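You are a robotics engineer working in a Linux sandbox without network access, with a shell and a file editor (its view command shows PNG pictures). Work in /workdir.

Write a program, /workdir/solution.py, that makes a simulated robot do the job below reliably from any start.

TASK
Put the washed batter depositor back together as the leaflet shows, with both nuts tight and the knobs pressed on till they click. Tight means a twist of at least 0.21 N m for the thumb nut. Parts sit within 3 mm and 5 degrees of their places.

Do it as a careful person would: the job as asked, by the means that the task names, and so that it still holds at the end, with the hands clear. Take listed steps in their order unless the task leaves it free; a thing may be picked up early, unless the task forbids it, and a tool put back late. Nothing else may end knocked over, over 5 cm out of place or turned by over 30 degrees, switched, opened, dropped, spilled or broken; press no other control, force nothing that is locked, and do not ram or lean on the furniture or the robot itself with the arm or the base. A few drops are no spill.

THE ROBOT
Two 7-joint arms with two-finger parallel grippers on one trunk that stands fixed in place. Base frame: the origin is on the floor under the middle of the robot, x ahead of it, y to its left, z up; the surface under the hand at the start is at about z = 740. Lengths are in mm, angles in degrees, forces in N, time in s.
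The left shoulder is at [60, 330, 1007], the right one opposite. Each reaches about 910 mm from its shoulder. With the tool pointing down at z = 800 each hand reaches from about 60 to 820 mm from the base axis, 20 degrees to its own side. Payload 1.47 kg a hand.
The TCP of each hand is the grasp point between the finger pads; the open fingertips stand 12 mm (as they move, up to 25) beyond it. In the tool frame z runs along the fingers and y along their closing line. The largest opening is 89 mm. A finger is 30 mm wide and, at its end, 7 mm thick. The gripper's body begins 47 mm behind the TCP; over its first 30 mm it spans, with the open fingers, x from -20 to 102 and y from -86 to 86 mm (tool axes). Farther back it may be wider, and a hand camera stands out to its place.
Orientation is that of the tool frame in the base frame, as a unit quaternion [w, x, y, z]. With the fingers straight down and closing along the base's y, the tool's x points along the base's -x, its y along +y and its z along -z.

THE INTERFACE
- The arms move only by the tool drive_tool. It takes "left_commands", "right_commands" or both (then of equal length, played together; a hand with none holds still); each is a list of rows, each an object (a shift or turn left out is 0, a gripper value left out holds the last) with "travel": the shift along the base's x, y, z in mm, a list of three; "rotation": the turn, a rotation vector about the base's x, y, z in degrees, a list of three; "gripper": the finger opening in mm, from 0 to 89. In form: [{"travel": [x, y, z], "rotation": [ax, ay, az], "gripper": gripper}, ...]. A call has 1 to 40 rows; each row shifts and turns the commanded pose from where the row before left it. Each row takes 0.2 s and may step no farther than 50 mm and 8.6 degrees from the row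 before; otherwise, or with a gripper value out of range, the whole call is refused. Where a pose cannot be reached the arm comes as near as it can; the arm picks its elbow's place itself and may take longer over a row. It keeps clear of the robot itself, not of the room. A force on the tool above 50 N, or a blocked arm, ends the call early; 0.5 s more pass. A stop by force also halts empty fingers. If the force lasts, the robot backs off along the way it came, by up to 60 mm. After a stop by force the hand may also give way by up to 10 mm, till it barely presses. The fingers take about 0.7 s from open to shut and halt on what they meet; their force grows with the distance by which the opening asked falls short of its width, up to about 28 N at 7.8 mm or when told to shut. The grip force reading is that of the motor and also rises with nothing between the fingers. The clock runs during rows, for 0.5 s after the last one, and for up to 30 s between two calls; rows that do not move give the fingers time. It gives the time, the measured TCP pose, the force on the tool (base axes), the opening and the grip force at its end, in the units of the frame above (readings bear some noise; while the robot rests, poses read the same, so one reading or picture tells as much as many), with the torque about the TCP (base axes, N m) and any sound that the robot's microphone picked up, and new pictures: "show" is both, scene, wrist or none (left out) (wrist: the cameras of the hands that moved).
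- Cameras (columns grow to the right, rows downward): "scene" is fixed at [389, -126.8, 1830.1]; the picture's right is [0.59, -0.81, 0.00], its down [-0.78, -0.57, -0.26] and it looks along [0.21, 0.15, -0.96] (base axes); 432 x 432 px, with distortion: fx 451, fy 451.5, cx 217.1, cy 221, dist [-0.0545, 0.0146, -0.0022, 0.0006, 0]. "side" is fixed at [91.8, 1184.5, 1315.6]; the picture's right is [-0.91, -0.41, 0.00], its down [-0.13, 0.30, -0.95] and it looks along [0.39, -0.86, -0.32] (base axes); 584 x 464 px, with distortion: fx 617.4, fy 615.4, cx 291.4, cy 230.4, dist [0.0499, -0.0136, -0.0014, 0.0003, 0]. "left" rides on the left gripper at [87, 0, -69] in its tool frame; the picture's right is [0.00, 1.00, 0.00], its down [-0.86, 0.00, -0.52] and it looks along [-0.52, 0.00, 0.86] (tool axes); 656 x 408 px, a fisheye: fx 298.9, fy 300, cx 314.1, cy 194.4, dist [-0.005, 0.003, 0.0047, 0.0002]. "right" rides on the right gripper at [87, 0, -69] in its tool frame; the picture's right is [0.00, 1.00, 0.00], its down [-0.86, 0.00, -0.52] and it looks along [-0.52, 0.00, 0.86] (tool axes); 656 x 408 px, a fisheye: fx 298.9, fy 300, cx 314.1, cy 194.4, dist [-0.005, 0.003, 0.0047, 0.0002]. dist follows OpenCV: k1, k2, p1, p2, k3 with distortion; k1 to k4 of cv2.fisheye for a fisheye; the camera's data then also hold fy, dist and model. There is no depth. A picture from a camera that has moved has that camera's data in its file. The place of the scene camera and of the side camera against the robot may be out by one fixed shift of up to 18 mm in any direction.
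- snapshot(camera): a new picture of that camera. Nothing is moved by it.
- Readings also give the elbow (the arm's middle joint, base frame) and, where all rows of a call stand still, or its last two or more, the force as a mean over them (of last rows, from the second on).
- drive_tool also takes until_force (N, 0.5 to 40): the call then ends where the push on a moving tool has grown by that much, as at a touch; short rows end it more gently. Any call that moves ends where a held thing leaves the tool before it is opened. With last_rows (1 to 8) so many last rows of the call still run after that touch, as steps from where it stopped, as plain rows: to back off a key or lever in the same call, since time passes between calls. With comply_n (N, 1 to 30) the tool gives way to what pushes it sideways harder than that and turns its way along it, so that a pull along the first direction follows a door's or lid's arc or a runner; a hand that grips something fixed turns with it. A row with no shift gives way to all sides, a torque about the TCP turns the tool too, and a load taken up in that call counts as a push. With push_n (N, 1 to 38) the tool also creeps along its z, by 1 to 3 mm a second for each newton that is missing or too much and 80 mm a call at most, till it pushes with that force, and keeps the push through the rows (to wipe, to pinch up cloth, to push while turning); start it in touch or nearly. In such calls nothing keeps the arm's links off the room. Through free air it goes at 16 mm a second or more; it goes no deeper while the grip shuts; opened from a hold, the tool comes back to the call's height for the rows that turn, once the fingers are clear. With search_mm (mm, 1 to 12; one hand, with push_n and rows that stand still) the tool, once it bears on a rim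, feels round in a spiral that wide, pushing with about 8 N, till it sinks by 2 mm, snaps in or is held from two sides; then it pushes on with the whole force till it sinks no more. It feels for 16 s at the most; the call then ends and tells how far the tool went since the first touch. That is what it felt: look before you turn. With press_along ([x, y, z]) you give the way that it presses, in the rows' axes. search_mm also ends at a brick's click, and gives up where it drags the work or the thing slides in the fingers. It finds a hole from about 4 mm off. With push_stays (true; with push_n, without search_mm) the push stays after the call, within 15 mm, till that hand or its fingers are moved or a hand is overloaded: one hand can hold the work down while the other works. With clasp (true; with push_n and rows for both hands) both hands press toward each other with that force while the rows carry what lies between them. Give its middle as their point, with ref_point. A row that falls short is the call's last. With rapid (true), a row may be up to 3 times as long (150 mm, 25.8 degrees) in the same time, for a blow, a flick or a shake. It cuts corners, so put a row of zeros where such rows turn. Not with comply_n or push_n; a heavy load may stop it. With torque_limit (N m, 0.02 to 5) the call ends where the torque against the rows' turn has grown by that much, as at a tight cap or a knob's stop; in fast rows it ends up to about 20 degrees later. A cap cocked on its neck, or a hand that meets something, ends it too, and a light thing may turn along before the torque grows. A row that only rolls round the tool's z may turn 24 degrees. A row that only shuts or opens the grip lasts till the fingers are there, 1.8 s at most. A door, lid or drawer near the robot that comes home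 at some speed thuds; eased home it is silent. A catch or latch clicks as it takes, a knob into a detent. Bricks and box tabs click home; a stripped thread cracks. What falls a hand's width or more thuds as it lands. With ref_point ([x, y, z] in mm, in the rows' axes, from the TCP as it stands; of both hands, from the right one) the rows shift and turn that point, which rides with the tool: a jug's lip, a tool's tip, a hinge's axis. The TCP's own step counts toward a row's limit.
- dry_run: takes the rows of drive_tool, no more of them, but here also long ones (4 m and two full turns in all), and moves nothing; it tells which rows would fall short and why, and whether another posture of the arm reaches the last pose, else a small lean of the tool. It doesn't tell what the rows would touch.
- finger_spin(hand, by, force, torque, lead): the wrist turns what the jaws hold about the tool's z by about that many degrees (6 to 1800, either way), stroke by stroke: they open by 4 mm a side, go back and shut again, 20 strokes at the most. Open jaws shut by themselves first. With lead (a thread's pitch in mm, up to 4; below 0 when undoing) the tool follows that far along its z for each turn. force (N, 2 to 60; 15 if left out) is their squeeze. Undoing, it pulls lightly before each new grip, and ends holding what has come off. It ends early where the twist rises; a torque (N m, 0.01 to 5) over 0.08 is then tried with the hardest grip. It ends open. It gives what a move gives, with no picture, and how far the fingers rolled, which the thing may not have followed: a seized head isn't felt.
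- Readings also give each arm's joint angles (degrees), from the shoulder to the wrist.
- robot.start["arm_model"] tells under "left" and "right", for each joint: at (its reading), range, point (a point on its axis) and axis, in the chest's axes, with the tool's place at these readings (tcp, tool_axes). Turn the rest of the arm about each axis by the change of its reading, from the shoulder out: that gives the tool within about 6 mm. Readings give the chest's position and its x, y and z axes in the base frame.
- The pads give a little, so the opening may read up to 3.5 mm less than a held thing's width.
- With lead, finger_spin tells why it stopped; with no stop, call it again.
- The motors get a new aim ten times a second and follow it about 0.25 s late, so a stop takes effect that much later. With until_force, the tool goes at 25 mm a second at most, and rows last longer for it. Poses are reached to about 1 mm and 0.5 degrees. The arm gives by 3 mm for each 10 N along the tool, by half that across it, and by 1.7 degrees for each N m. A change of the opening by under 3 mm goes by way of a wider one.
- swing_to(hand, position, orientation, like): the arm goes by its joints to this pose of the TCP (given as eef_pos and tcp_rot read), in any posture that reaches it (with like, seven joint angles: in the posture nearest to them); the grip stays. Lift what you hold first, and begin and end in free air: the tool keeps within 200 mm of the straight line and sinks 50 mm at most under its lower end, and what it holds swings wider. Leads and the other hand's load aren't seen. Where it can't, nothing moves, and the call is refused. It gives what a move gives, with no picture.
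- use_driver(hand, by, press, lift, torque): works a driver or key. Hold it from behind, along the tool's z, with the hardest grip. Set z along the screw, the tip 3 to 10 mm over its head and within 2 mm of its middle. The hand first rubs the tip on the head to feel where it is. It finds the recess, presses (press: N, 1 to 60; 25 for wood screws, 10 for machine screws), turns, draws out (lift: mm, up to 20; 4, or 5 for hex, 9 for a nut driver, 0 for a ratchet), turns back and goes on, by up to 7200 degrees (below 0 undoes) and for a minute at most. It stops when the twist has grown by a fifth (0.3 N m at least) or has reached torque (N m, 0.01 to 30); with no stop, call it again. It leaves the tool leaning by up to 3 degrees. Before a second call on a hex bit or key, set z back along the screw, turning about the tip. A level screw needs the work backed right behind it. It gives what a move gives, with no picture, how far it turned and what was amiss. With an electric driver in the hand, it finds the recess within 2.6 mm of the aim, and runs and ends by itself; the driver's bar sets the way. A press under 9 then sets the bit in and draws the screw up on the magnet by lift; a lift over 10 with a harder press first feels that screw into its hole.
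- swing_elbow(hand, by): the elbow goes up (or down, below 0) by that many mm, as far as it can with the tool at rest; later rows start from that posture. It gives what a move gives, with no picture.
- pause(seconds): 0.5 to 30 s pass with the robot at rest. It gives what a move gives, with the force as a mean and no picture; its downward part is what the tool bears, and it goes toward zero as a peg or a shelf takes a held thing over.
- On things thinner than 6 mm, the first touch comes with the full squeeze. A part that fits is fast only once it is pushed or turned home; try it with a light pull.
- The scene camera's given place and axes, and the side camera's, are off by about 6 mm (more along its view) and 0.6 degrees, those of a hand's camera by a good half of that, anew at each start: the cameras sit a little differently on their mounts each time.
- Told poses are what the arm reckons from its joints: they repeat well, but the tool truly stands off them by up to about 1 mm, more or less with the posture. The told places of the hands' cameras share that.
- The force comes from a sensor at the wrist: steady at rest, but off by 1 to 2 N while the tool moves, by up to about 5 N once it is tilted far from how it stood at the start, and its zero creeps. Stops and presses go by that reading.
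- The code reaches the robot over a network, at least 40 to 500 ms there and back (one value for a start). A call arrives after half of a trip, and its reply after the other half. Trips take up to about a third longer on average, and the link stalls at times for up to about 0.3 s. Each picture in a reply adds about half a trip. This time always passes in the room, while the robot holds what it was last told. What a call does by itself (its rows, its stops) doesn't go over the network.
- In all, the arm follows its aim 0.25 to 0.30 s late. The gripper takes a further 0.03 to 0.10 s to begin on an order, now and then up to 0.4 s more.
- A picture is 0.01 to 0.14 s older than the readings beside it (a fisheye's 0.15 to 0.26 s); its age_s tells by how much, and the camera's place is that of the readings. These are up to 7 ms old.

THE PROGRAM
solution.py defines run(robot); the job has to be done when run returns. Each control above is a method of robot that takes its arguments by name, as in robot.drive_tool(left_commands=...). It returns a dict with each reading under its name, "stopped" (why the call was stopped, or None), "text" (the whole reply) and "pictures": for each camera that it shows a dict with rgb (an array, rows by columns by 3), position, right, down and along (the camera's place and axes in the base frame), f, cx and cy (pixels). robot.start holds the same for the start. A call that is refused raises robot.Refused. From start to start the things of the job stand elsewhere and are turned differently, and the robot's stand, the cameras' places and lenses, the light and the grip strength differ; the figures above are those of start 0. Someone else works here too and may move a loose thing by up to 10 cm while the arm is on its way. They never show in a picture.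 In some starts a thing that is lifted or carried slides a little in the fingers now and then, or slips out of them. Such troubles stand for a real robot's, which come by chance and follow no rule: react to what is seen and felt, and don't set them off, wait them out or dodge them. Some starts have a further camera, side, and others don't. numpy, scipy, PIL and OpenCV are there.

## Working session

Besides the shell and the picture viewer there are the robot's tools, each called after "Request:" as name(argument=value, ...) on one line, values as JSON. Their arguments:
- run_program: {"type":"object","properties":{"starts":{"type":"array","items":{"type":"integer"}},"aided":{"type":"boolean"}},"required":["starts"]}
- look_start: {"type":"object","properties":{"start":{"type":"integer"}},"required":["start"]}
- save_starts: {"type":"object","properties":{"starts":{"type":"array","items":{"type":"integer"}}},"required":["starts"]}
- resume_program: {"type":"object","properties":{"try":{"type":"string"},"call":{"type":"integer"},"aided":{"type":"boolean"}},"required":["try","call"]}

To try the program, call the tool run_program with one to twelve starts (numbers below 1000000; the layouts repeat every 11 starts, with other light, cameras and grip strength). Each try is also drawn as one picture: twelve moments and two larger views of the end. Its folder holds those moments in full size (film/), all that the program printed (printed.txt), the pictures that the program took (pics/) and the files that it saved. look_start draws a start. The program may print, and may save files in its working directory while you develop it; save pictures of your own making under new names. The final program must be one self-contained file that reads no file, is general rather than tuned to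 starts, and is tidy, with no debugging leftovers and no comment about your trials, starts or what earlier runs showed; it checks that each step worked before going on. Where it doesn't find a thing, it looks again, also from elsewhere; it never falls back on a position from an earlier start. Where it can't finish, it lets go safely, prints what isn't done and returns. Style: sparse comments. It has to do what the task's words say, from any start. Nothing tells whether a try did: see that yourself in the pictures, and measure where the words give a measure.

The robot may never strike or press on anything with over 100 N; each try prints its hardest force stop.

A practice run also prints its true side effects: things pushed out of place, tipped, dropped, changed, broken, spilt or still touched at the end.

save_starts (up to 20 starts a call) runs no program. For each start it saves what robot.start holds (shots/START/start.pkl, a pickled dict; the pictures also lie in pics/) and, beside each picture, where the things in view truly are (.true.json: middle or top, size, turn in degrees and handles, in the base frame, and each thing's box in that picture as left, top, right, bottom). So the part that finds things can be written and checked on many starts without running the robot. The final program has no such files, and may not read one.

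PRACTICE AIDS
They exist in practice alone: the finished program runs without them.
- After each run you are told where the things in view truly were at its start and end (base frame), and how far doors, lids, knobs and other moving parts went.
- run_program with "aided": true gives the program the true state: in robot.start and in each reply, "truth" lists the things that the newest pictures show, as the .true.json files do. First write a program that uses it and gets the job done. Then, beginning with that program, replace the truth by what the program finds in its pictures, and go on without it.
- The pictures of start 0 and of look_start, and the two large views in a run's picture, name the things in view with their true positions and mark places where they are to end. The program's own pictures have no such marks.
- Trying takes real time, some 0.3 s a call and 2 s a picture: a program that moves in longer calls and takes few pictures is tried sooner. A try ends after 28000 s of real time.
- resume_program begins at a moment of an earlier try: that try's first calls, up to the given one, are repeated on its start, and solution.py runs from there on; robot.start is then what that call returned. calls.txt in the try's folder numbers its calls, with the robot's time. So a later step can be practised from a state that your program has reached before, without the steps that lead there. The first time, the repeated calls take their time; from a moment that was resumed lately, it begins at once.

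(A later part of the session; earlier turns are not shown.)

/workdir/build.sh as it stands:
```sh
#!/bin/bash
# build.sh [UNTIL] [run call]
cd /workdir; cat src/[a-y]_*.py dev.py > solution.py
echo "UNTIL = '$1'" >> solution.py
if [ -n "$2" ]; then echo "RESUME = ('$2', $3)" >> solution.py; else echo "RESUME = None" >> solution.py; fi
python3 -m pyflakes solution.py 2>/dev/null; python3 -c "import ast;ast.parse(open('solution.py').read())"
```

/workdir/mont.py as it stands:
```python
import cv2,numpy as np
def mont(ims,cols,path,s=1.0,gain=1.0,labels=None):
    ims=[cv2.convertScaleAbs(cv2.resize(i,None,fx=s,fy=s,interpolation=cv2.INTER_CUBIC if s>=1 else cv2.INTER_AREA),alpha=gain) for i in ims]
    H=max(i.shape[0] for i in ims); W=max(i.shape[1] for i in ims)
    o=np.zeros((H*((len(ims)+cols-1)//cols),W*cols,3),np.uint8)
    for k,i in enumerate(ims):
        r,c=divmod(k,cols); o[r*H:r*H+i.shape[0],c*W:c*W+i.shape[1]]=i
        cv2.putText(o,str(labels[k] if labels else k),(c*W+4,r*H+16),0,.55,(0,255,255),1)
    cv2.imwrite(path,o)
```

```bash
cd /workdir && ls && wc -l src/*.py dev.py build.sh lib.py && cat src/a_geom.py src/b_vision.py
```

```text
ba.pkl
ba.py
ba2.py
ba3.py
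build.sh
cam.py
dev.py
e1.py
e2.py
ik.py
lib.py
lib0.py
m.py
mont.py
ortho.py
pics
runs
shots
solution.py
src
start0
sw.py
t1.py
t2.py
t3.py
t4.py
t5.py
t6.py
t7.py
t8.py
t9.py
up.py
v
vert.py
  229 src/a_geom.py
  236 src/b_vision.py
  161 src/c_arm.py
  138 src/d_room.py
  119 src/e_plan.py
  370 src/f_job.py
   81 dev.py
    6 build.sh
   32 lib.py
 1372 total
"""Puts the batter depositor together with two arms and their wrist cameras."""
from collections import namedtuple

import cv2
import numpy as np
from scipy.spatial.transform import Rotation

UP = np.array([0.0, 0.0, 1.0])
TABLE = 740.0
ZONE = (300.0, 920.0, -650.0, 720.0)


class Trouble(Exception):
    """A move, a grip or a check did not go as it should."""


# ---------------------------------------------------------------- geometry

def unit(v):
    return v / (np.linalg.norm(v, axis=-1, keepdims=True) + 1e-12)


def wrap(angle):
    return (angle + 180.0) % 360.0 - 180.0


def pose(at=(0, 0, 0), turn=np.eye(3)):
    T = np.eye(4)
    T[:3, :3], T[:3, 3] = turn, at
    return T


def spin(vector):
    return Rotation.from_rotvec(vector, degrees=True).as_matrix()


def turn_of(R):
    return Rotation.from_matrix(R).as_rotvec(degrees=True)


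def apply(T, points):
    return np.asarray(points) @ T[:3, :3].T + T[:3, 3]


def raised(T, by):
    return pose(UP * by) @ T


def lean_of(T):
    return np.degrees(np.arccos(np.clip(T[2, 2], -1, 1)))


def tool_axes(psi, tilt):
    """Fingers down, the camera toward the bearing psi, the fingers leaning that way by tilt."""
    u = np.array([np.cos(np.radians(psi)), np.sin(np.radians(psi)), 0.0])
    c, s = np.cos(np.radians(tilt)), np.sin(np.radians(tilt))
    return np.column_stack([u * c + UP * s, [u[1], -u[0], 0.0], u * s - UP * c])


def tool_angles(T):
    return (np.degrees(np.arctan2(T[0, 1], -T[1, 1])), np.degrees(np.arctan2(T[2, 0], -T[2, 2])))


def circle(r, z, x=0.0, y=0.0, n=40):
    a = np.arange(n) * 2 * np.pi / n
    return np.column_stack([x + r * np.cos(a), y + r * np.sin(a), np.full(n, float(z))])


def lathe(*profile, y=0.0):
    return np.vstack([circle(r, z, 0.0, y) for r, z in profile])


def block(xs, ys, zs):
    return np.array([[x, y, z] for x in xs for y in ys for z in zs], float)


def slab(width, length, *zs):
    return block((-width / 2, width / 2), (-length / 2, length / 2), zs)


class Shape:
    """Convex solids that show, listed from the bottom up, round marks on them, and solids that hardly show."""

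    def __init__(self, colour, solids, marks=(), faint=()):
        self.colour, self.solids, self.marks, self.bulk = colour, solids, marks, solids + list(faint)
        self.points, self.all_points = np.vstack(solids), np.vstack(self.bulk)
        self.middle = (self.points.min(0) + self.points.max(0)) / 2
        self.radius = np.hypot(*self.points[:, :2].T).max()
        self.height = self.all_points[:, 2].max()

    def resting(self, level, lean=0.0, bearing=0.0):
        """Its pose on a level surface, with its middle over the origin."""
        R = spin(UP * bearing) @ spin([0, lean, 0])
        return pose([*-(R @ self.middle)[:2], level - (self.all_points @ R[2]).min()], R)

    def outline(self, T, eye, count=70):
        """Points of the edges seen from the eye, with their outward normals."""
        eye = apply(np.linalg.inv(T), eye)
        w = unit(self.middle - eye)
        u = unit(np.cross(w, [0.6, 0.8, 0.01]))
        basis = np.column_stack([u, np.cross(w, u), w])

        def flat(points):
            q = (points - eye) @ basis
            return q[:, :2] / np.maximum(q[:, 2:], 1.0)

        def hull(points):
            return points[cv2.convexHull(np.float32(flat(points) * 100), returnPoints=False).ravel()]

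        loops = [hull(s) for s in self.solids]
        edges = [(i, loop, 1) for i, loop in enumerate(loops)] + [(i, hull(m), -1) for i, m in self.marks]
        sides = [np.roll(loop, -1, 0) - loop for _, loop, _ in edges]
        lengths = [np.linalg.norm(s, axis=1) for s in sides]
        step = sum(n.sum() for n in lengths) / count
        points, normals = [], []
        for (i, loop, sign), side, length in zip(edges, sides, lengths):
            ends = np.cumsum(length)
            n = max(10, int(ends[-1] / step))
            s = (np.arange(n) + 0.5) * ends[-1] / n
            k = np.searchsorted(ends, s)
            p = loop[k] + side[k] * (1 - (ends[k] - s) / length[k])[:, None]
            normal = unit(np.cross(side[k], p - eye)) * sign
            probe, seen = flat(p + normal), np.ones(n, bool)
            for j, other in enumerate(loops):
                if j > i or (j < i and self.colour and sign > 0):
                    a = flat(other)
                    d, q = np.roll(a, -1, 0) - a, probe[:, None] - a
                    seen &= (d[:, 0] * q[..., 1] - d[:, 1] * q[..., 0]).min(1) < 0
            points.append(p[seen])
            normals.append(normal[seen])
        return apply(T, np.vstack(points)), np.vstack(normals) @ T[:3, :3].T


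PITCH, STUD = 62.0, 122.0
SHELF, POST_TOP, STUD_TOP = 66.0, 125.0, 149.0
SLOTS = (-PITCH, 0.0, PITCH)
POSTS = [lathe((7.5, 6), (7.5, POST_TOP), y=y) for y in (-STUD, STUD)]
STUDS = [lathe((4, POST_TOP), (4, STUD_TOP), y=y) for y in (-STUD, STUD)]
FRAME_TOPS = [slab(90.1, 300.2, 6.9), slab(60.4, 276.3, SHELF)]
FRAME = Shape('metal', FRAME_TOPS)
FRAME_EDGES = Shape(None, FRAME_TOPS + POSTS + STUDS,
                    [(1, circle(15.4, SHELF, 0, y)) for y in SLOTS]
                    + [(0, circle(3.6, 8.5, x, y)) for x in (-36, 36) for y in (-142, 142)])
SHAPES = {
    'nozzle': Shape('teal', [lathe((5, 0), (15, 20), (15, 26)), lathe((23, 26), (23, 44))]),
    'ring': Shape('red', [lathe((18.5, 0), (18.5, 6))]),
    'barrel': Shape('white', [lathe((23, 45), (23, 50))], faint=[lathe((19, 0), (19, 64))]),
    'plate': Shape('metal', [slab(54, 276, 8.0)], [(0, circle(20, 8, 0, y)) for y in SLOTS], [slab(54, 276, 0.0)]),
    'nut': Shape('yellow', [lathe((8, 0), (8, 6)), lathe((13, 6), (13, 16))]),
    'piston': Shape('white', [lathe((15.5, 10), (15.5, 14)), lathe((7.5, 14), (7.5, 85))],
                    faint=[lathe((15.5, 0), (15.5, 10)), lathe((4, 85), (4, 105))]),
    'bar': Shape('dark', [slab(24, 160, 0.0, 8.0)]),
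    'knob': Shape('red', [lathe((12, 0), (12, 17), (8, 21))]),
}

# width across the grip; grip: its height on the part; floor: what the fingers stay above; depth: most pad beyond
# the grip; tilt: most lean of the tool when fitting; seat: the part's height on the frame; entry: length of the fit
Spec = namedtuple('Spec', 'width grip floor depth tilt seat entry slots')
SPECS = {
    'nozzle': Spec(46, 38.0, 26, 9, 62, 40.0, 26, SLOTS),
    'ring': Spec(37, 4.5, 0, 3, 13, 70.0, 14, SLOTS),
    'barrel': Spec(38, 58.0, 50, 7, 36, 76.0, 8, SLOTS),
    'plate': Spec(54, 4.0, -9, 7, 36, 126.0, 23, (0.0,)),
    'nut': Spec(26, 11.0, 3, 6, 0, 134.0, 15, (-STUD, STUD)),
    'piston': Spec(15, 78.0, 65, 11, 42, 76.0, 64, SLOTS),
    'bar': Spec(24, 4.0, -9, 7, 36, 161.0, 20, (0.0,)),
    'knob': Spec(24, 12.0, 1, 9, 36, 169.0, 12, SLOTS),
}
FLAT = ('plate', 'bar')
REST_TOP = 16.0


# ---------------------------------------------------------------- the gripper

CAMERA_MOUNT = pose((86.7, -0.1, -69.56), np.array([[0, -0.8558, -0.5173], [1, 0, 0], [0, -0.5173, 0.8558]]))


def fingertip(width):
    """How far the fingertips stand beyond the TCP at this opening."""
    return np.sqrt(55.0 ** 2 - (35.465 - (88.8 - width) / 2) ** 2) - 30.0


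def gripper_boxes(width):
    """The fingers' boxes and the body's boxes in the tool frame, as (x, y, z) ranges."""
    y, z = width / 2, fingertip(width)
    finger = [((-15.3, 15.3), (y, y + 7.5), (z - 38, z)),
              ((-9, 9), (y + 7, y + 14.5), (z - 38, z - 9)),
              ((-15, 15), (y, y + 22), (z - 50, z - 36)),
              ((-15, 15), (y + 8, y + 40), (z - 72, z - 48))]
    fingers = finger + [(xs, (-ys[1], -ys[0]), zs) for xs, ys, zs in finger]
    body = [((-22, 38), (-42, 42), (-77, -51)), ((40, 102), (-16, 16), (-90, -55)),
            ((-60, 40), (-55, 55), (-150, -74)), ((-55, 55), (-55, 55), (-290, -150))]
    return fingers, body


def skin(box, step):
    """Points spread over the faces of a box."""
    ticks = [np.linspace(a, b, int(np.ceil((b - a) / step)) + 1) for a, b in box]
    points = np.stack(np.meshgrid(*ticks), -1).reshape(-1, 3)
    return points[(np.isclose(points, points.min(0)) | np.isclose(points, points.max(0))).any(1)]


FINGER_LINES = [((-15.2, 0.4, -33), (-15.2, 0.4, -5), (0, -1, 0), 12),
                ((-11, 0.4, -0.7), (11, 0.4, -0.7), (0, -1, 0), 12),
                ((15.0, 3, -1.3), (15.0, 6, -1.3), (0, 0, 1), 4),
                ((15.45, 7.3, -2), (15.45, 7.3, -9), (0, 1, 0), 5),
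                ((7.5, 14.3, -15), (7.5, 14.3, -27), (0, 1, 0), 7)]


def finger_edges(width):
    """The fingers' edges that the hand's own camera sees, with their outward normals."""
    tip = np.array([0, width / 2 - 0.004 * (88.8 - width), fingertip(width)])
    points, normals = [], []
    for mirror in (np.array([1, 1, 1.0]), np.array([1, -1, 1.0])):
        for a, b, out, n in FINGER_LINES:
            p = (np.linspace(a, b, n) + tip) * mirror
            normal = unit(np.cross(p[-1] - p[0], p - CAMERA_MOUNT[:3, 3]))
            points.append(p)
            normals.append(normal * np.sign(normal @ (out * mirror))[:, None])
    return np.vstack(points), np.vstack(normals)


def hold(kind, tilt):
    """The tool's pose in a part's frame when it grips the part at this tilt."""
    spec, t = SPECS[kind], np.radians(tilt)
    side = 0.0 if kind in FLAT else -9 * np.clip(tilt / 12, -1, 1)
    depth = min(spec.depth, (spec.grip - spec.floor - 1.5 - (15.3 - abs(side)) * abs(np.sin(t))) / np.cos(t))
    R = tool_axes(90 if kind in FLAT else 0, tilt)
    return pose(UP * spec.grip - R @ [side, 0, fingertip(spec.width) - depth], R)


# ---------------------------------------------------------------- seeing

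def ramp(value, low, high):
    return np.clip((value - low) / (high - low), 0, 1)


def sample(image, uv, how=cv2.INTER_LINEAR):
    flat = np.float32(uv).reshape(-1, 1, 2)
    out = [cv2.remap(image, flat[i:i + 30000], None, how) for i in range(0, len(flat), 30000)]
    return np.concatenate(out).reshape(uv.shape[:-1] + image.shape[2:])


class View:
    """One picture of a hand's camera, with its colours sorted."""

    def __init__(self, picture, width, fix=np.eye(4)):
        u, _, vt = np.linalg.svd(np.column_stack([picture[k] for k in ('right', 'down', 'along')]))
        self.told = pose(picture['position'], u @ vt)
        self.tool = self.told @ np.linalg.inv(CAMERA_MOUNT)
        self.focal = np.array([picture['f'], picture.get('fy', picture['f'])])
        self.centre = np.array([picture['cx'], picture['cy']])
        self.dist, self.width = picture['dist'], width
        self.mount(fix)
        self.sort_colours(picture['rgb'])
        self.mask_hand()

    def mount(self, fix):
        self.camera = self.told @ fix
        self.eye = self.camera[:3, 3]

    def project(self, points):
        q = (points - self.eye) @ self.camera[:3, :3]
        r = np.hypot(q[..., 0], q[..., 1]) + 1e-9
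        t = np.minimum(np.arctan2(r, q[..., 2]), 1.5)
        k, t2 = self.dist, t * t
        bent = t * (1 + t2 * (k[0] + t2 * (k[1] + t2 * (k[2] + t2 * k[3]))))
        return q[..., :2] * (bent / r)[..., None] * self.focal + self.centre

    def pixel(self, point):
        """The size in mm of a pixel at this point."""
        return np.linalg.norm(point - self.eye) / self.focal[0]

    def sort_colours(self, rgb):
        image = cv2.GaussianBlur(np.float32(rgb), (0, 0), 0.7)
        few = image[::4, ::4].reshape(-1, 3)
        blue = few[(few[:, 2] > 1.25 * few[:, 0]) & (few[:, 2] > 1.08 * few[:, 1]) & (few[:, 2] > 25)]
        mat = np.median(blue, 0) if len(blue) > 200 else np.array([80.0, 105.0, 135.0])
        self.image = np.float32(image / mat * [0.6, 0.78, 1.0])
        r, g, b = np.moveaxis(self.image + 0.02, 2, 0)
        red = ramp(1 - g / r, 0.3, 0.5) * ramp(1 - b / r, 0.2, 0.4) * ramp(r, 0.2, 0.3)
        yellow = ramp(1 - b / g, 0.3, 0.5) * ramp(r / g, 0.9, 1.05) * (1 - red) * ramp(r, 0.15, 0.25)
        teal = ramp(1 - r / g, 0.3, 0.48) * ramp(g / b, 0.78, 0.88) * ramp(g, 0.08, 0.13)
        grey = ramp(r / b, 0.7, 0.9) * (1 - red) * (1 - yellow)
        maps = dict(red=red, yellow=yellow, teal=teal, white=grey * ramp(r, 0.55, 0.9), metal=grey * ramp(r, 0.5, 0.75),
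                    dark=ramp(r, 0.5, 0.3) * ramp(r / b, 0.65, 0.85) * (1 - red),
                    mat=ramp(r / b, 0.86, 0.76) * ramp(g / b, 0.95, 0.88) * (1 - teal) * ramp(b, 0.2, 0.3))
        self.maps = {name: np.uint8(share * 255) for name, share in maps.items()}

    def mask_hand(self):
        rows, cols = np.indices(self.image.shape[:2])
        clear = np.uint8(np.hypot(cols - self.centre[0], rows - self.centre[1]) < 1.04 * self.focal[0])
        clear[:3], clear[-3:] = 0, 0
        fingers, body = gripper_boxes(self.width)
        for box in fingers + body[:1]:
            outline = cv2.convexHull(np.int32(self.project(apply(self.tool, skin(box, 12)))))
            cv2.fillConvexPoly(clear, outline, 0)
        self.clear = cv2.erode(clear, np.ones((5, 5), np.uint8))

    def shows(self, points):
        return sample(self.clear, self.project(points)) > 0

    def has(self, colour, points):
        uv = self.project(points)
        return sample(self.maps[colour], uv) / 255 * sample(self.clear, uv)

    def edges(self, points, normals, reach, colour=None):
        """Pixels and normals of the points, how far out the nearest edges lie, and which were found."""
        uv = self.project(points)
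        along = unit(self.project(points + 0.1 * np.cross(normals, unit(points - self.eye))) - uv)
        n = np.column_stack([along[:, 1], -along[:, 0]])
        n *= np.sign(((self.project(points + 0.1 * normals) - uv) * n).sum(1))[:, None]
        s = np.arange(-np.ceil(reach) - 2, np.ceil(reach) + 2.1, 0.5)
        at = (uv[:, None, None] + s[:, None, None] * n[:, None, None]
              + np.arange(-1, 2)[:, None] * along[:, None, None])
        profile = sample(self.image, at, cv2.INTER_CUBIC).mean(2)
        change = np.linalg.norm(profile[:, 5:-3] - profile[:, 3:-5], axis=2)
        if colour:
            share = sample(self.maps[colour], at).mean(2) / 255
            change = np.sqrt(change) * np.maximum(share[:, 1:-7] - share[:, 7:-1], 0)
        peak = np.ones(change.shape, bool)
        peak[:, 1:] &= change[:, 1:] >= change[:, :-1]
        peak[:, :-1] &= change[:, :-1] >= change[:, 1:]
        k = np.argmax(change * peak * np.exp(-0.5 * (s[4:-4] / reach) ** 2), axis=1)
        each = np.arange(len(k))
        window = profile[each[:, None], k[:, None] + np.arange(9)]
        step = window[:, 0] - window[:, -1]
        mix = ((window - window[:, -1:]) * step[:, None]).sum(2) / ((step ** 2).sum(1)[:, None] + 1e-9)
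        off = s[k] + 0.5 * (np.clip(mix, 0, 1).sum(1) - 0.5)
        found = (change[each, k] > (0.08 if colour else 0.04)) & (np.linalg.norm(step, axis=1) > 0.08)
        return uv, n, off, found


SLIDE = np.eye(6)[:2]
SLIDE_AND_TURN = np.eye(6)[[0, 1, 5]]
FREE = np.eye(6)[:5]


def fit(shape, T, views, moves=SLIDE, reaches=(4, 2, 1, 0.7), stiff=0.02):
    """Moves the pose till the outline lies on the pictures' edges. Gives it and the share that does."""
    total, match = np.zeros(len(moves)), 0.0
    for reach in reaches:
        middle = apply(T, shape.middle)
        rows, offs, seen = [], [], 0
        for view in views:
            points, normals = shape.outline(T, view.eye, 90 + int(shape.radius))
            shown = view.shows(points)
            seen += max(shown.sum(), 0.5 * len(points))
            if shown.sum() < 8:
                continue
            points, normals, size = points[shown], normals[shown], view.pixel(middle)
            uv, n, off, found = view.edges(points, normals, max(1.5, reach / size), shape.colour)
            speed = moves[:, None, :3] + np.cross(np.radians(moves[:, None, 3:]), points - middle)
            slope = ((view.project(points + 0.05 * speed) - uv) * n).sum(2).T / 0.05
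            scale = max(0.6, reach / size / 3)
            rows.append(slope[found] / scale)
            offs.append(off[found] / scale)
        if not rows:
            return T, 0.0
        A, b, x = np.vstack(rows), np.concatenate(offs), np.zeros(len(moves))
        for _ in range(5):
            w = 1 / (1 + (b - A @ x) ** 2)
            x = np.linalg.solve((A.T * w) @ A + np.eye(len(x)) * stiff, (A.T * w) @ b - stiff * total)
        total += x
        twist = x @ moves
        T = pose(middle + twist[:3], spin(twist[3:])) @ pose(-middle) @ T
        match = (abs(b - A @ x) < 1.3).sum() / seen
    return T, match


def search(view, shape, rest, zone, least=0.4):
    """Places where the shape, lying as in the pose rest, shows in its colour: (score, pose), best first."""
    hits, tile = [], 60.0
    ticks = np.arange(-tile / 2, tile / 2, 2.5 if shape.radius < 50 else 4.0)
    grid = block(ticks, ticks, [0.0])
    probes = apply(rest, shape.middle + 0.8 * (shape.points[::7] - shape.middle))
    tiles = block(np.arange(zone[0], zone[1], tile) + tile / 2, np.arange(zone[2], zone[3], tile) + tile / 2, [0.0])
    coarse = block(ticks[1::4], ticks[1::4], [0.0])
    worth = view.has(shape.colour, tiles[:, None, None] + coarse[:, None] + probes).mean(2).max(1) > 0.25
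    for centre in tiles[worth]:
        size = view.pixel(centre + rest[:3, 3])
        if size > 0.09 * shape.radius + 0.7:
            continue
        points, normals = shape.outline(pose(centre) @ rest, view.eye, 36 + int(shape.radius / 3))
        margin = max(1.8 + shape.radius / 60, 1.4 * size)
        inner, outer = points - margin * normals, points + margin * normals
        near = grid[view.has(shape.colour, grid[:, None] + inner[::5]).mean(1) > least]
        if len(near):
            weight = np.exp(8 * (normals @ normals.T - 1)).sum(1) ** -0.7
            score = (view.has(shape.colour, near[:, None] + inner)
                     * (1 - view.has(shape.colour, near[:, None] + outer))) @ weight / weight.sum()
            hits += [(s, centre + p) for s, p in zip(score, near) if s > least]
    best = []
    for s, p in sorted(hits, key=lambda hit: -hit[0]):
        if all(np.linalg.norm(p - q) > 15 for _, q in best):
            best.append((s, p))
    return [(s, pose(p) @ rest) for s, p in best]


def mount_fix(x):
    return pose(x[:3], spin(x[3:6]))


def camera_shift(finger_views):
    """A first guess of the camera's place on the hand, from where the dark fingers show."""
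    shifts = block(np.arange(-6, 6.1, 0.75), np.arange(-6, 6.1, 0.75), np.arange(-11, 11.1, 0.75))
    score = np.zeros(len(shifts))
    for view in finger_views:
        view.mount(np.eye(4))
        points, normals = finger_edges(view.width)
        points, normals = apply(view.tool, points[::2]), normals[::2] @ view.tool[:3, :3].T
        moved = points - (shifts @ view.told[:3, :3].T)[:, None]
        inner, outer = (sample(view.maps['mat'], view.project(moved + d * normals)) / 255 for d in (-0.8, 0.8))
        score += (outer * (1 - inner)).sum(1)
    return shifts[np.argmax(score)]


def calibrate(frame, frame_views, finger_views):
    """How the camera sits on the hand and where the frame stands for this arm, and the share of edges that agree."""
    def placed(x):
        return pose(frame[:3, 3] + x[7:10], spin(UP * x[10]) @ frame[:3, :3])

    def sightings(x, reach, finger_reach):
        found = []
        for view in finger_views:
            view.mount(mount_fix(x))
            points, normals = finger_edges(view.width)
            points, normals = apply(view.tool, points), normals @ view.tool[:3, :3].T
            uv, n, off, ok = view.edges(points, normals, finger_reach)
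            found.append((view, None, points[ok], (uv + off[:, None] * n)[ok], n[ok]))
        for i, view in enumerate(frame_views if reach else ()):
            view.mount(mount_fix(x))
            T = pose(x[11 + 3 * i:14 + 3 * i]) @ placed(x)
            points, normals = FRAME_EDGES.outline(T, view.eye, 420)
            uv, n, off, ok = view.edges(points, normals, reach)
            local = apply(np.linalg.inv(T), points)
            ok &= view.shows(points) & (np.hypot(local[:, 0], abs(local[:, 1]) - STUD) > 9)
            found.append((view, i, local[ok], (uv + off[:, None] * n)[ok], n[ok]))
        return found

    def errors(x, found):
        out, fix, T = [], mount_fix(x), placed(x)
        for view, i, points, uv, n in found:
            view.mount(fix)
            points = points if i is None else apply(T, points) + x[11 + 3 * i:14 + 3 * i]
            out.append(((view.project(points) - uv) * n).sum(1) + (x[6] if i is None else 0))
        return np.concatenate(out)

    x = np.zeros(11 + 3 * len(frame_views))
    x[:3] = camera_shift(finger_views)
    for reach, finger_reach in ((0, 4), (10, 4), (6, 4), (4, 3), (3, 3), (2, 2), (2, 2)):
        found, soft = sightings(x, reach, finger_reach), max(0.4, (reach or finger_reach) / 5)
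        prior = np.r_[[0.02] * 3, [0.2 if reach else 100] * 3, 2, 0.01, 0.01, 5, 0.01, [3] * (len(x) - 11)]

        e, step = errors(x, found), np.zeros(len(x))
        A = np.column_stack([(errors(x + d, found) - e) / 0.01 for d in np.eye(len(x)) * 0.01])
        for _ in range(12):
            w = 1 / (1 + ((e + A @ step) / soft) ** 2)
            step = -np.linalg.solve((A.T * w) @ A + np.diag(prior ** 2), (A.T * w) @ e + prior ** 2 * x)
        x = x + step
    agree = np.mean(abs(errors(x, found)) < 0.7)
    for view in frame_views + finger_views:
        view.mount(mount_fix(x))
        view.mask_hand()
    return mount_fix(x), placed(x), agree
```

```bash
cd /workdir && cat src/c_arm.py src/d_room.py
```

```text
# ---------------------------------------------------------------- moving

class Arm:
    """One arm: its kinematics, its moves and its camera."""

    def __init__(self, job, side):
        self.job, self.robot, self.side = job, job.robot, side
        self.sign = 1 if side == 'left' else -1
        model, chest = job.robot.start['arm_model'][side], np.array(job.robot.start['chest position'])
        self.zero, self.limits = np.array(model['at']), np.array(model['range'])
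        self.pivots, self.axes = np.array(model['point']) + chest, unit(np.array(model['axis']))
        self.home = pose(np.array(model['tcp']) + chest, np.array(model['tool_axes']).T)
        self.shoulder = self.pivots[0]
        self.rest = pose((470, self.sign * 330, 1090), tool_axes(0, 0))
        self.fix, self.frame, self.opening, self.parked = np.eye(4), None, 89.0, False
        self.elbow_limit = self.sign * self.reading('elbow')[1]

    def reading(self, name):
        return np.array(self.job.last[f'{self.side}_{name}'], float)

    @property
    def tool(self):
        return pose(self.reading('eef_pos'), Rotation.from_quat(np.roll(self.reading('tcp_rot'), -1)).as_matrix())

    @property
    def width(self):
        return float(self.reading('width'))

    def forward(self, joints):
        T, pivots, axes = np.eye(4), [], []
        for pivot, axis, R in zip(self.pivots, self.axes, spin(self.axes * (joints - self.zero)[:, None])):
            pivots.append(apply(T, pivot))
            axes.append(T[:3, :3] @ axis)
            T = T @ pose(pivot - R @ pivot, R)
        return T @ self.home, np.array(pivots), np.array(axes)

    def solve(self, joints, goal, swivel=0.0):
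        """The joints nearest to these for a pose, the elbow swung by swivel, and the joints' places."""
        for i in range(5):
            T, pivots, axes = self.forward(joints)
            miss = np.r_[(goal - T)[:3, 3] / 1000, np.radians(turn_of(goal[:3, :3] @ T[:3, :3].T))]
            if i and np.linalg.norm(miss) < 5e-4:
                return joints, pivots
            J = np.vstack([np.cross(axes, (T[:3, 3] - pivots) / 1000).T, axes.T])
            joints = joints + np.degrees(J.T @ np.linalg.solve(J @ J.T + 1e-5 * np.eye(6), miss))
            if swivel and not i:
                null = np.linalg.svd(J)[2][-1]
                moved = self.swivel(self.forward(joints + null)[1]) - self.swivel(self.forward(joints)[1])
                joints = joints + null * np.clip(swivel / moved, -12, 12)
        return None, None

    def swivel(self, pivots):
        """How far the elbow is swung from its highest place toward the robot's middle."""
        line, elbow = unit(pivots[5] - pivots[0]), pivots[3] - pivots[0]
        up = unit(UP - line[2] * line)
        return -self.sign * np.degrees(np.arctan2(elbow @ np.cross(up, line), elbow @ up))

    def reaches(self, tools):
        """For an array of tool poses: the wrist's distance, its bearing and the places of wrist and elbow."""
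        z = tools[..., :3, 2]
        flange = tools[..., :3, 3] - 247 * z - self.shoulder
        wrist = flange - 76 * unit(flange - (flange * z).sum(-1, keepdims=True) * z)
        far, line = np.linalg.norm(wrist, axis=-1), unit(wrist)
        along = np.clip((far ** 2 + 298 ** 2 - 351 ** 2) / (2 * far), -298, 298)[..., None]
        elbow = line * along + unit(UP - line[..., 2:] * line) * np.sqrt(298 ** 2 - along ** 2)
        return far, np.degrees(np.arctan2(flange[..., 1], flange[..., 0])), wrist + self.shoulder, elbow + self.shoulder

    def sweep(self, keys, step=40.0):
        """Tool poses, one for each row, from the first key through the others."""
        poses, roll = [], self.sign * self.reading('joint angles')[6]
        for a, b in zip(keys, keys[1:]):
            ends = []
            for T, guess in ((a, roll), (b, 0.0)):
                psi, tilt = tool_angles(T)
                near = self.reaches(T)[1] + guess
                ends.append(np.r_[T[:3, 3], near + wrap(psi - near), tilt, turn_of(tool_axes(psi, tilt).T @ T[:3, :3])])
            change, roll = ends[1] - ends[0], ends[1][3] - self.reaches(b)[1]
            size = max(np.linalg.norm(change[:3]) / step, (np.hypot(*change[3:5]) + np.linalg.norm(change[5:])) / 8)
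            pace = np.minimum(1, np.minimum(np.arange(int(size) + 2), np.arange(int(size) + 2)[::-1]) + 0.5)
            for u in np.cumsum(pace) / pace.sum():
                x = ends[0] + change * u
                poses.append(pose(x[:3], tool_axes(x[3], x[4]) @ spin(x[5:])))
            poses.append(poses[-1])
        return poses

    def can(self, keys):
        """Whether the joints allow this way, with the elbow kept up."""
        joints = self.reading('joint angles')
        pivots = self.forward(joints)[1]
        for T in self.sweep(keys, 60):
            joints, pivots = self.solve(joints, T, np.clip(10 - self.swivel(pivots), -8, 8))
            if joints is None or self.strained(joints):
                return False
        return True

    def drive(self, rows, **options):
        self.parked = False
        self.job.last = self.robot.drive_tool(**{self.side + '_commands': rows}, **options)
        return self.job.last['stopped']

    def run(self, poses, **options):
        """Plays poses as rows from where the tool stands. Tells why it stopped early, if it did."""
        chain = [self.tool] + list(poses)
        rows = [dict(travel=(b - a)[:3, 3].tolist(), rotation=turn_of(b[:3, :3] @ a[:3, :3].T).tolist())
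                for a, b in zip(chain, chain[1:])]
        for i in range(0, len(rows), 40):
            if self.drive(rows[i:i + 40], **options):
                return self.job.last['stopped']

    def shift(self, by, step=25.0, **options):
        n = int(np.ceil(np.linalg.norm(by) / step + 1e-6))
        for i in range(0, n, 40):
            if self.drive([dict(travel=(np.array(by) / n).tolist())] * min(40, n - i), **options):
                return self.job.last['stopped']

    def settle(self, goal, within=0.3):
        """Nudges the tool till it reads as the goal."""
        for _ in range(5):
            T = self.tool
            shift, turn = (goal - T)[:3, 3], turn_of(goal[:3, :3] @ T[:3, :3].T)
            if np.linalg.norm(shift * [1, 1, 0.6]) < within and np.linalg.norm(turn) < 0.7 * within:
                return
            if np.linalg.norm(shift) > 15 or np.linalg.norm(turn) > 5:
                raise Trouble('the arm fell short')
            if self.drive([dict(travel=shift.tolist(), rotation=turn.tolist()), {}]):
                raise Trouble('the hand met something')

    def grip(self, opening):
        self.opening = float(np.clip(opening, 0, 89))
        self.drive([dict(gripper=self.opening)])

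    def look(self):
        self.drive([{}, {}], show='wrist')
        return View(self.job.last['pictures'][self.side], self.width, self.fix)

    def swing(self, aim=10.0):
        """Swings the elbow to just inside its highest place, with the tool at rest."""
        for _ in range(4):
            joints = self.reading('joint angles')
            goal, pivots, _ = self.forward(joints)
            start = self.swivel(pivots)
            if abs(aim - start) < 5:
                return
            for _ in range(12):
                after, places = self.solve(joints, goal, start + np.clip(aim - start, -22, 22) - self.swivel(pivots))
                if after is None or self.strained(after):
                    break
                joints, pivots = after, places
            if abs(self.swivel(pivots) - start) < 2:
                return
            try:
                self.job.last = self.robot.swing_to(hand=self.side, position=self.reading('eef_pos').tolist(),
                                                    orientation=self.reading('tcp_rot').tolist(), like=joints.tolist())
            except self.robot.Refused:
                self.job.last = self.robot.swing_elbow(hand=self.side, by=100)
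                return

    def strained(self, joints):
        return (abs(joints - self.limits.mean(1)) > np.ptp(self.limits, axis=1) / 2 - 3).any()


# ---------------------------------------------------------------- the room

CORNER, CELL, CELLS = np.array([120.0, -860.0]), 2.0, (520, 860)


def disc(diameter):
    return cv2.getStructuringElement(cv2.MORPH_ELLIPSE, (2 * int(diameter / 2) + 1,) * 2)


def cell_of(points):
    ij = np.rint((np.asarray(points)[..., :2] - CORNER) / CELL).astype(int)
    return np.clip(ij[..., 0], 0, CELLS[0] - 1), np.clip(ij[..., 1], 0, CELLS[1] - 1)


def stamp(solid, T, grow=0):
    """The cells under a convex solid, and the height of its top."""
    points, mask = apply(T, solid), np.zeros(CELLS, np.uint8)
    cv2.fillConvexPoly(mask, cv2.convexHull(np.int32(np.column_stack(cell_of(points)[::-1]))), 1)
    return (cv2.dilate(mask, disc(2 * grow / CELL)) if grow else mask) > 0, points[:, 2].max()


class Part:
    def __init__(self, kind, T, score=0.0, slot=None):
        self.kind, self.shape, self.spec = kind, SHAPES[kind], SPECS[kind]
        self.T, self.score, self.slot, self.misses = T, score, slot, 0

    @property
    def at(self):
        return apply(self.T, self.shape.middle)


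class Room:
    """What stands on the table. Space is free where the mat has been seen through it."""
    LEVELS = np.array([3.0, 18.0, 33.0, 48.0])

    def __init__(self, frame):
        xs, ys = (CORNER[i] + 0.5 * CELL + np.arange(0, CELLS[i], 2) * CELL for i in (0, 1))
        self.voxels = np.stack(np.meshgrid(xs, ys, TABLE + self.LEVELS, indexing='ij'), -1).astype(np.float32)
        self.mat, self.seen = np.zeros((2,) + self.voxels.shape[:3], np.int16)
        self.frame, self.parts = frame, []

    def carve(self, view):
        uv = view.project(self.voxels)
        shown = sample(view.clear, uv) > 0
        self.seen += shown
        self.mat += shown & (sample(view.maps['mat'], uv) > 150)

    def chart(self):
        """Works out the heights of the fixtures and of what lies beyond the mat."""
        solid = np.uint8((self.mat < 2) & ((self.mat < 1) | (self.seen > 3))).repeat(2, 0).repeat(2, 1)
        foot = cv2.morphologyEx(solid[..., 0], cv2.MORPH_OPEN, disc(20))
        labels = cv2.connectedComponents(foot)[1]
        self.beyond = (labels > 0) & np.isin(labels, np.r_[labels[0], labels[-1], labels[:, 0], labels[:, -1]])
        self.fixture = foot > 0
        inside = np.nonzero((~self.beyond[70:330]).mean(0) > 0.5)[0]
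        self.sides = CORNER[1] + CELL * inside[[0, -1]]
        beyond = np.uint8(self.beyond)
        near = cv2.dilate(beyond, np.ones((71, 71), np.uint8)) > 0
        low = np.float32((solid * (self.LEVELS + 12)).max(2) * (~near | (solid[..., 0] > 0)))
        for part in self.parts:
            if part.slot is None and part.kind not in FLAT:
                low[stamp(part.shape.all_points, part.T, 3)[0]] = 0
        low[stamp(FRAME_TOPS[0], self.frame, 12)[0]] = 0
        low = cv2.morphologyEx(cv2.morphologyEx(low, cv2.MORPH_CLOSE, disc(3)), cv2.MORPH_OPEN, disc(5))
        broad = cv2.dilate(cv2.morphologyEx(beyond, cv2.MORPH_OPEN, np.ones((91, 91), np.uint8)), disc(25)) > 0
        leaning = np.minimum(12 + 2.1 * CELL * cv2.distanceTransform(beyond, cv2.DIST_L2, 5), 280)
        self.ground = np.where(self.beyond, np.where(broad, leaning, 240), low)
        self.ground[:, :inside[0]] = self.ground[:, inside[-1]:] = 330
        self.ground[:70] = 0

    def heights(self, without=None):
        """The height of the top of things over each cell."""
        H = np.float32(self.ground + TABLE)
        if without is not None and without.slot is None:
            grow = 45 if without.kind in FLAT else 8
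            H[stamp(without.shape.all_points, without.T, grow)[0] & ~(self.beyond | self.fixture & (grow < 45))] = TABLE
        solids = [(s, self.frame) for s in FRAME_EDGES.solids]
        for solid, T in solids + [(s, p.T) for p in self.parts if p is not without for s in p.shape.bulk]:
            mask, top = stamp(solid, T)
            H[mask] = np.maximum(H[mask], top)
        return H

    def hidden(self, point, eye):
        """Whether the depositor stands between the eye and a point."""
        top = max([SHELF] + [p.spec.seat + p.shape.height for p in self.parts if p.slot is not None])
        line = apply(np.linalg.inv(self.frame), np.linspace(point, eye, 80))
        return ((abs(line[:, 0]) < 31) & (abs(line[:, 1]) < 139) & (line[:, 2] < top + 3)).any()

    def loose(self, kind=None):
        return [p for p in self.parts if p.slot is None and kind in (None, p.kind)]

    def fitted(self, kind):
        return [p for p in self.parts if p.slot is not None and p.kind == kind]

    def missing(self, kind):
        return len(SPECS[kind].slots) - len(self.fitted(kind)) - len(self.loose(kind))

    def notice(self, view, level, zone=ZONE, odd=()):
        """Brings the list of loose round parts up to date. Kinds in odd are also sought lying."""
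        for part in self.loose():
            probes = apply(part.T, part.shape.middle + 0.85 * (part.shape.points[::3] - part.shape.middle))
            plain = part.kind not in FLAT and view.pixel(part.at) < 1.7 and view.shows(probes).mean() > 0.7
            if plain and view.has(part.shape.colour, probes).mean() < 0.12 and view.has('mat', probes).mean() > 0.6:
                self.parts.remove(part)
        found = []
        for kind, shape in SHAPES.items():
            if kind in FLAT or len(self.fitted(kind)) == len(SPECS[kind].slots):
                continue
            rests = [(0, 0)] + [(lean, b) for lean in LEANS[kind] * (kind in odd) for b in range(0, 360, 15 if lean < 180 else 360)]
            for lean, bearing in rests:
                for score, T in search(view, shape, shape.resting(level, lean, bearing), zone, 0.42 if lean else 0.5):
                    at = apply(T, shape.middle)
                    if self.hidden(at, view.eye) or self.fixture[cell_of(at)] and (shape.colour == 'white' or self.beyond[cell_of(at)]):
                        continue
                    T, match = fit(shape, T, [view], loose_moves(T), stiff=0.1 if lean else 0.02)
                    score += match - 0.1 * view.pixel(at) - (0.15 if lean else 0)
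                    if score > 1.1:
                        found.append(Part(kind, T, score))
        for part in sorted(found, key=lambda p: p.score):
            same = [p for p in self.loose() if p.shape.colour == part.shape.colour
                    and np.linalg.norm((p.at - part.at)[:2]) < (22 if p.kind != part.kind or part.kind == 'knob' else 27)]
            best = max(same, key=lambda p: p.score, default=None)
            if best is None:
                self.parts.append(part)
            elif part.score > best.score:
                best.__init__(part.kind, part.T, part.score)


LEANS = {'nozzle': [60], 'ring': [], 'barrel': [85], 'nut': [90], 'piston': [96], 'knob': [90]}


def loose_moves(T):
    """The ways in which the pose of a round part on the table is open."""
    if not 30 < lean_of(T) < 150:
        return SLIDE
    return np.vstack([SLIDE_AND_TURN, np.r_[0, 0, 0, unit(np.cross(UP, T[:3, 2]))]])
```

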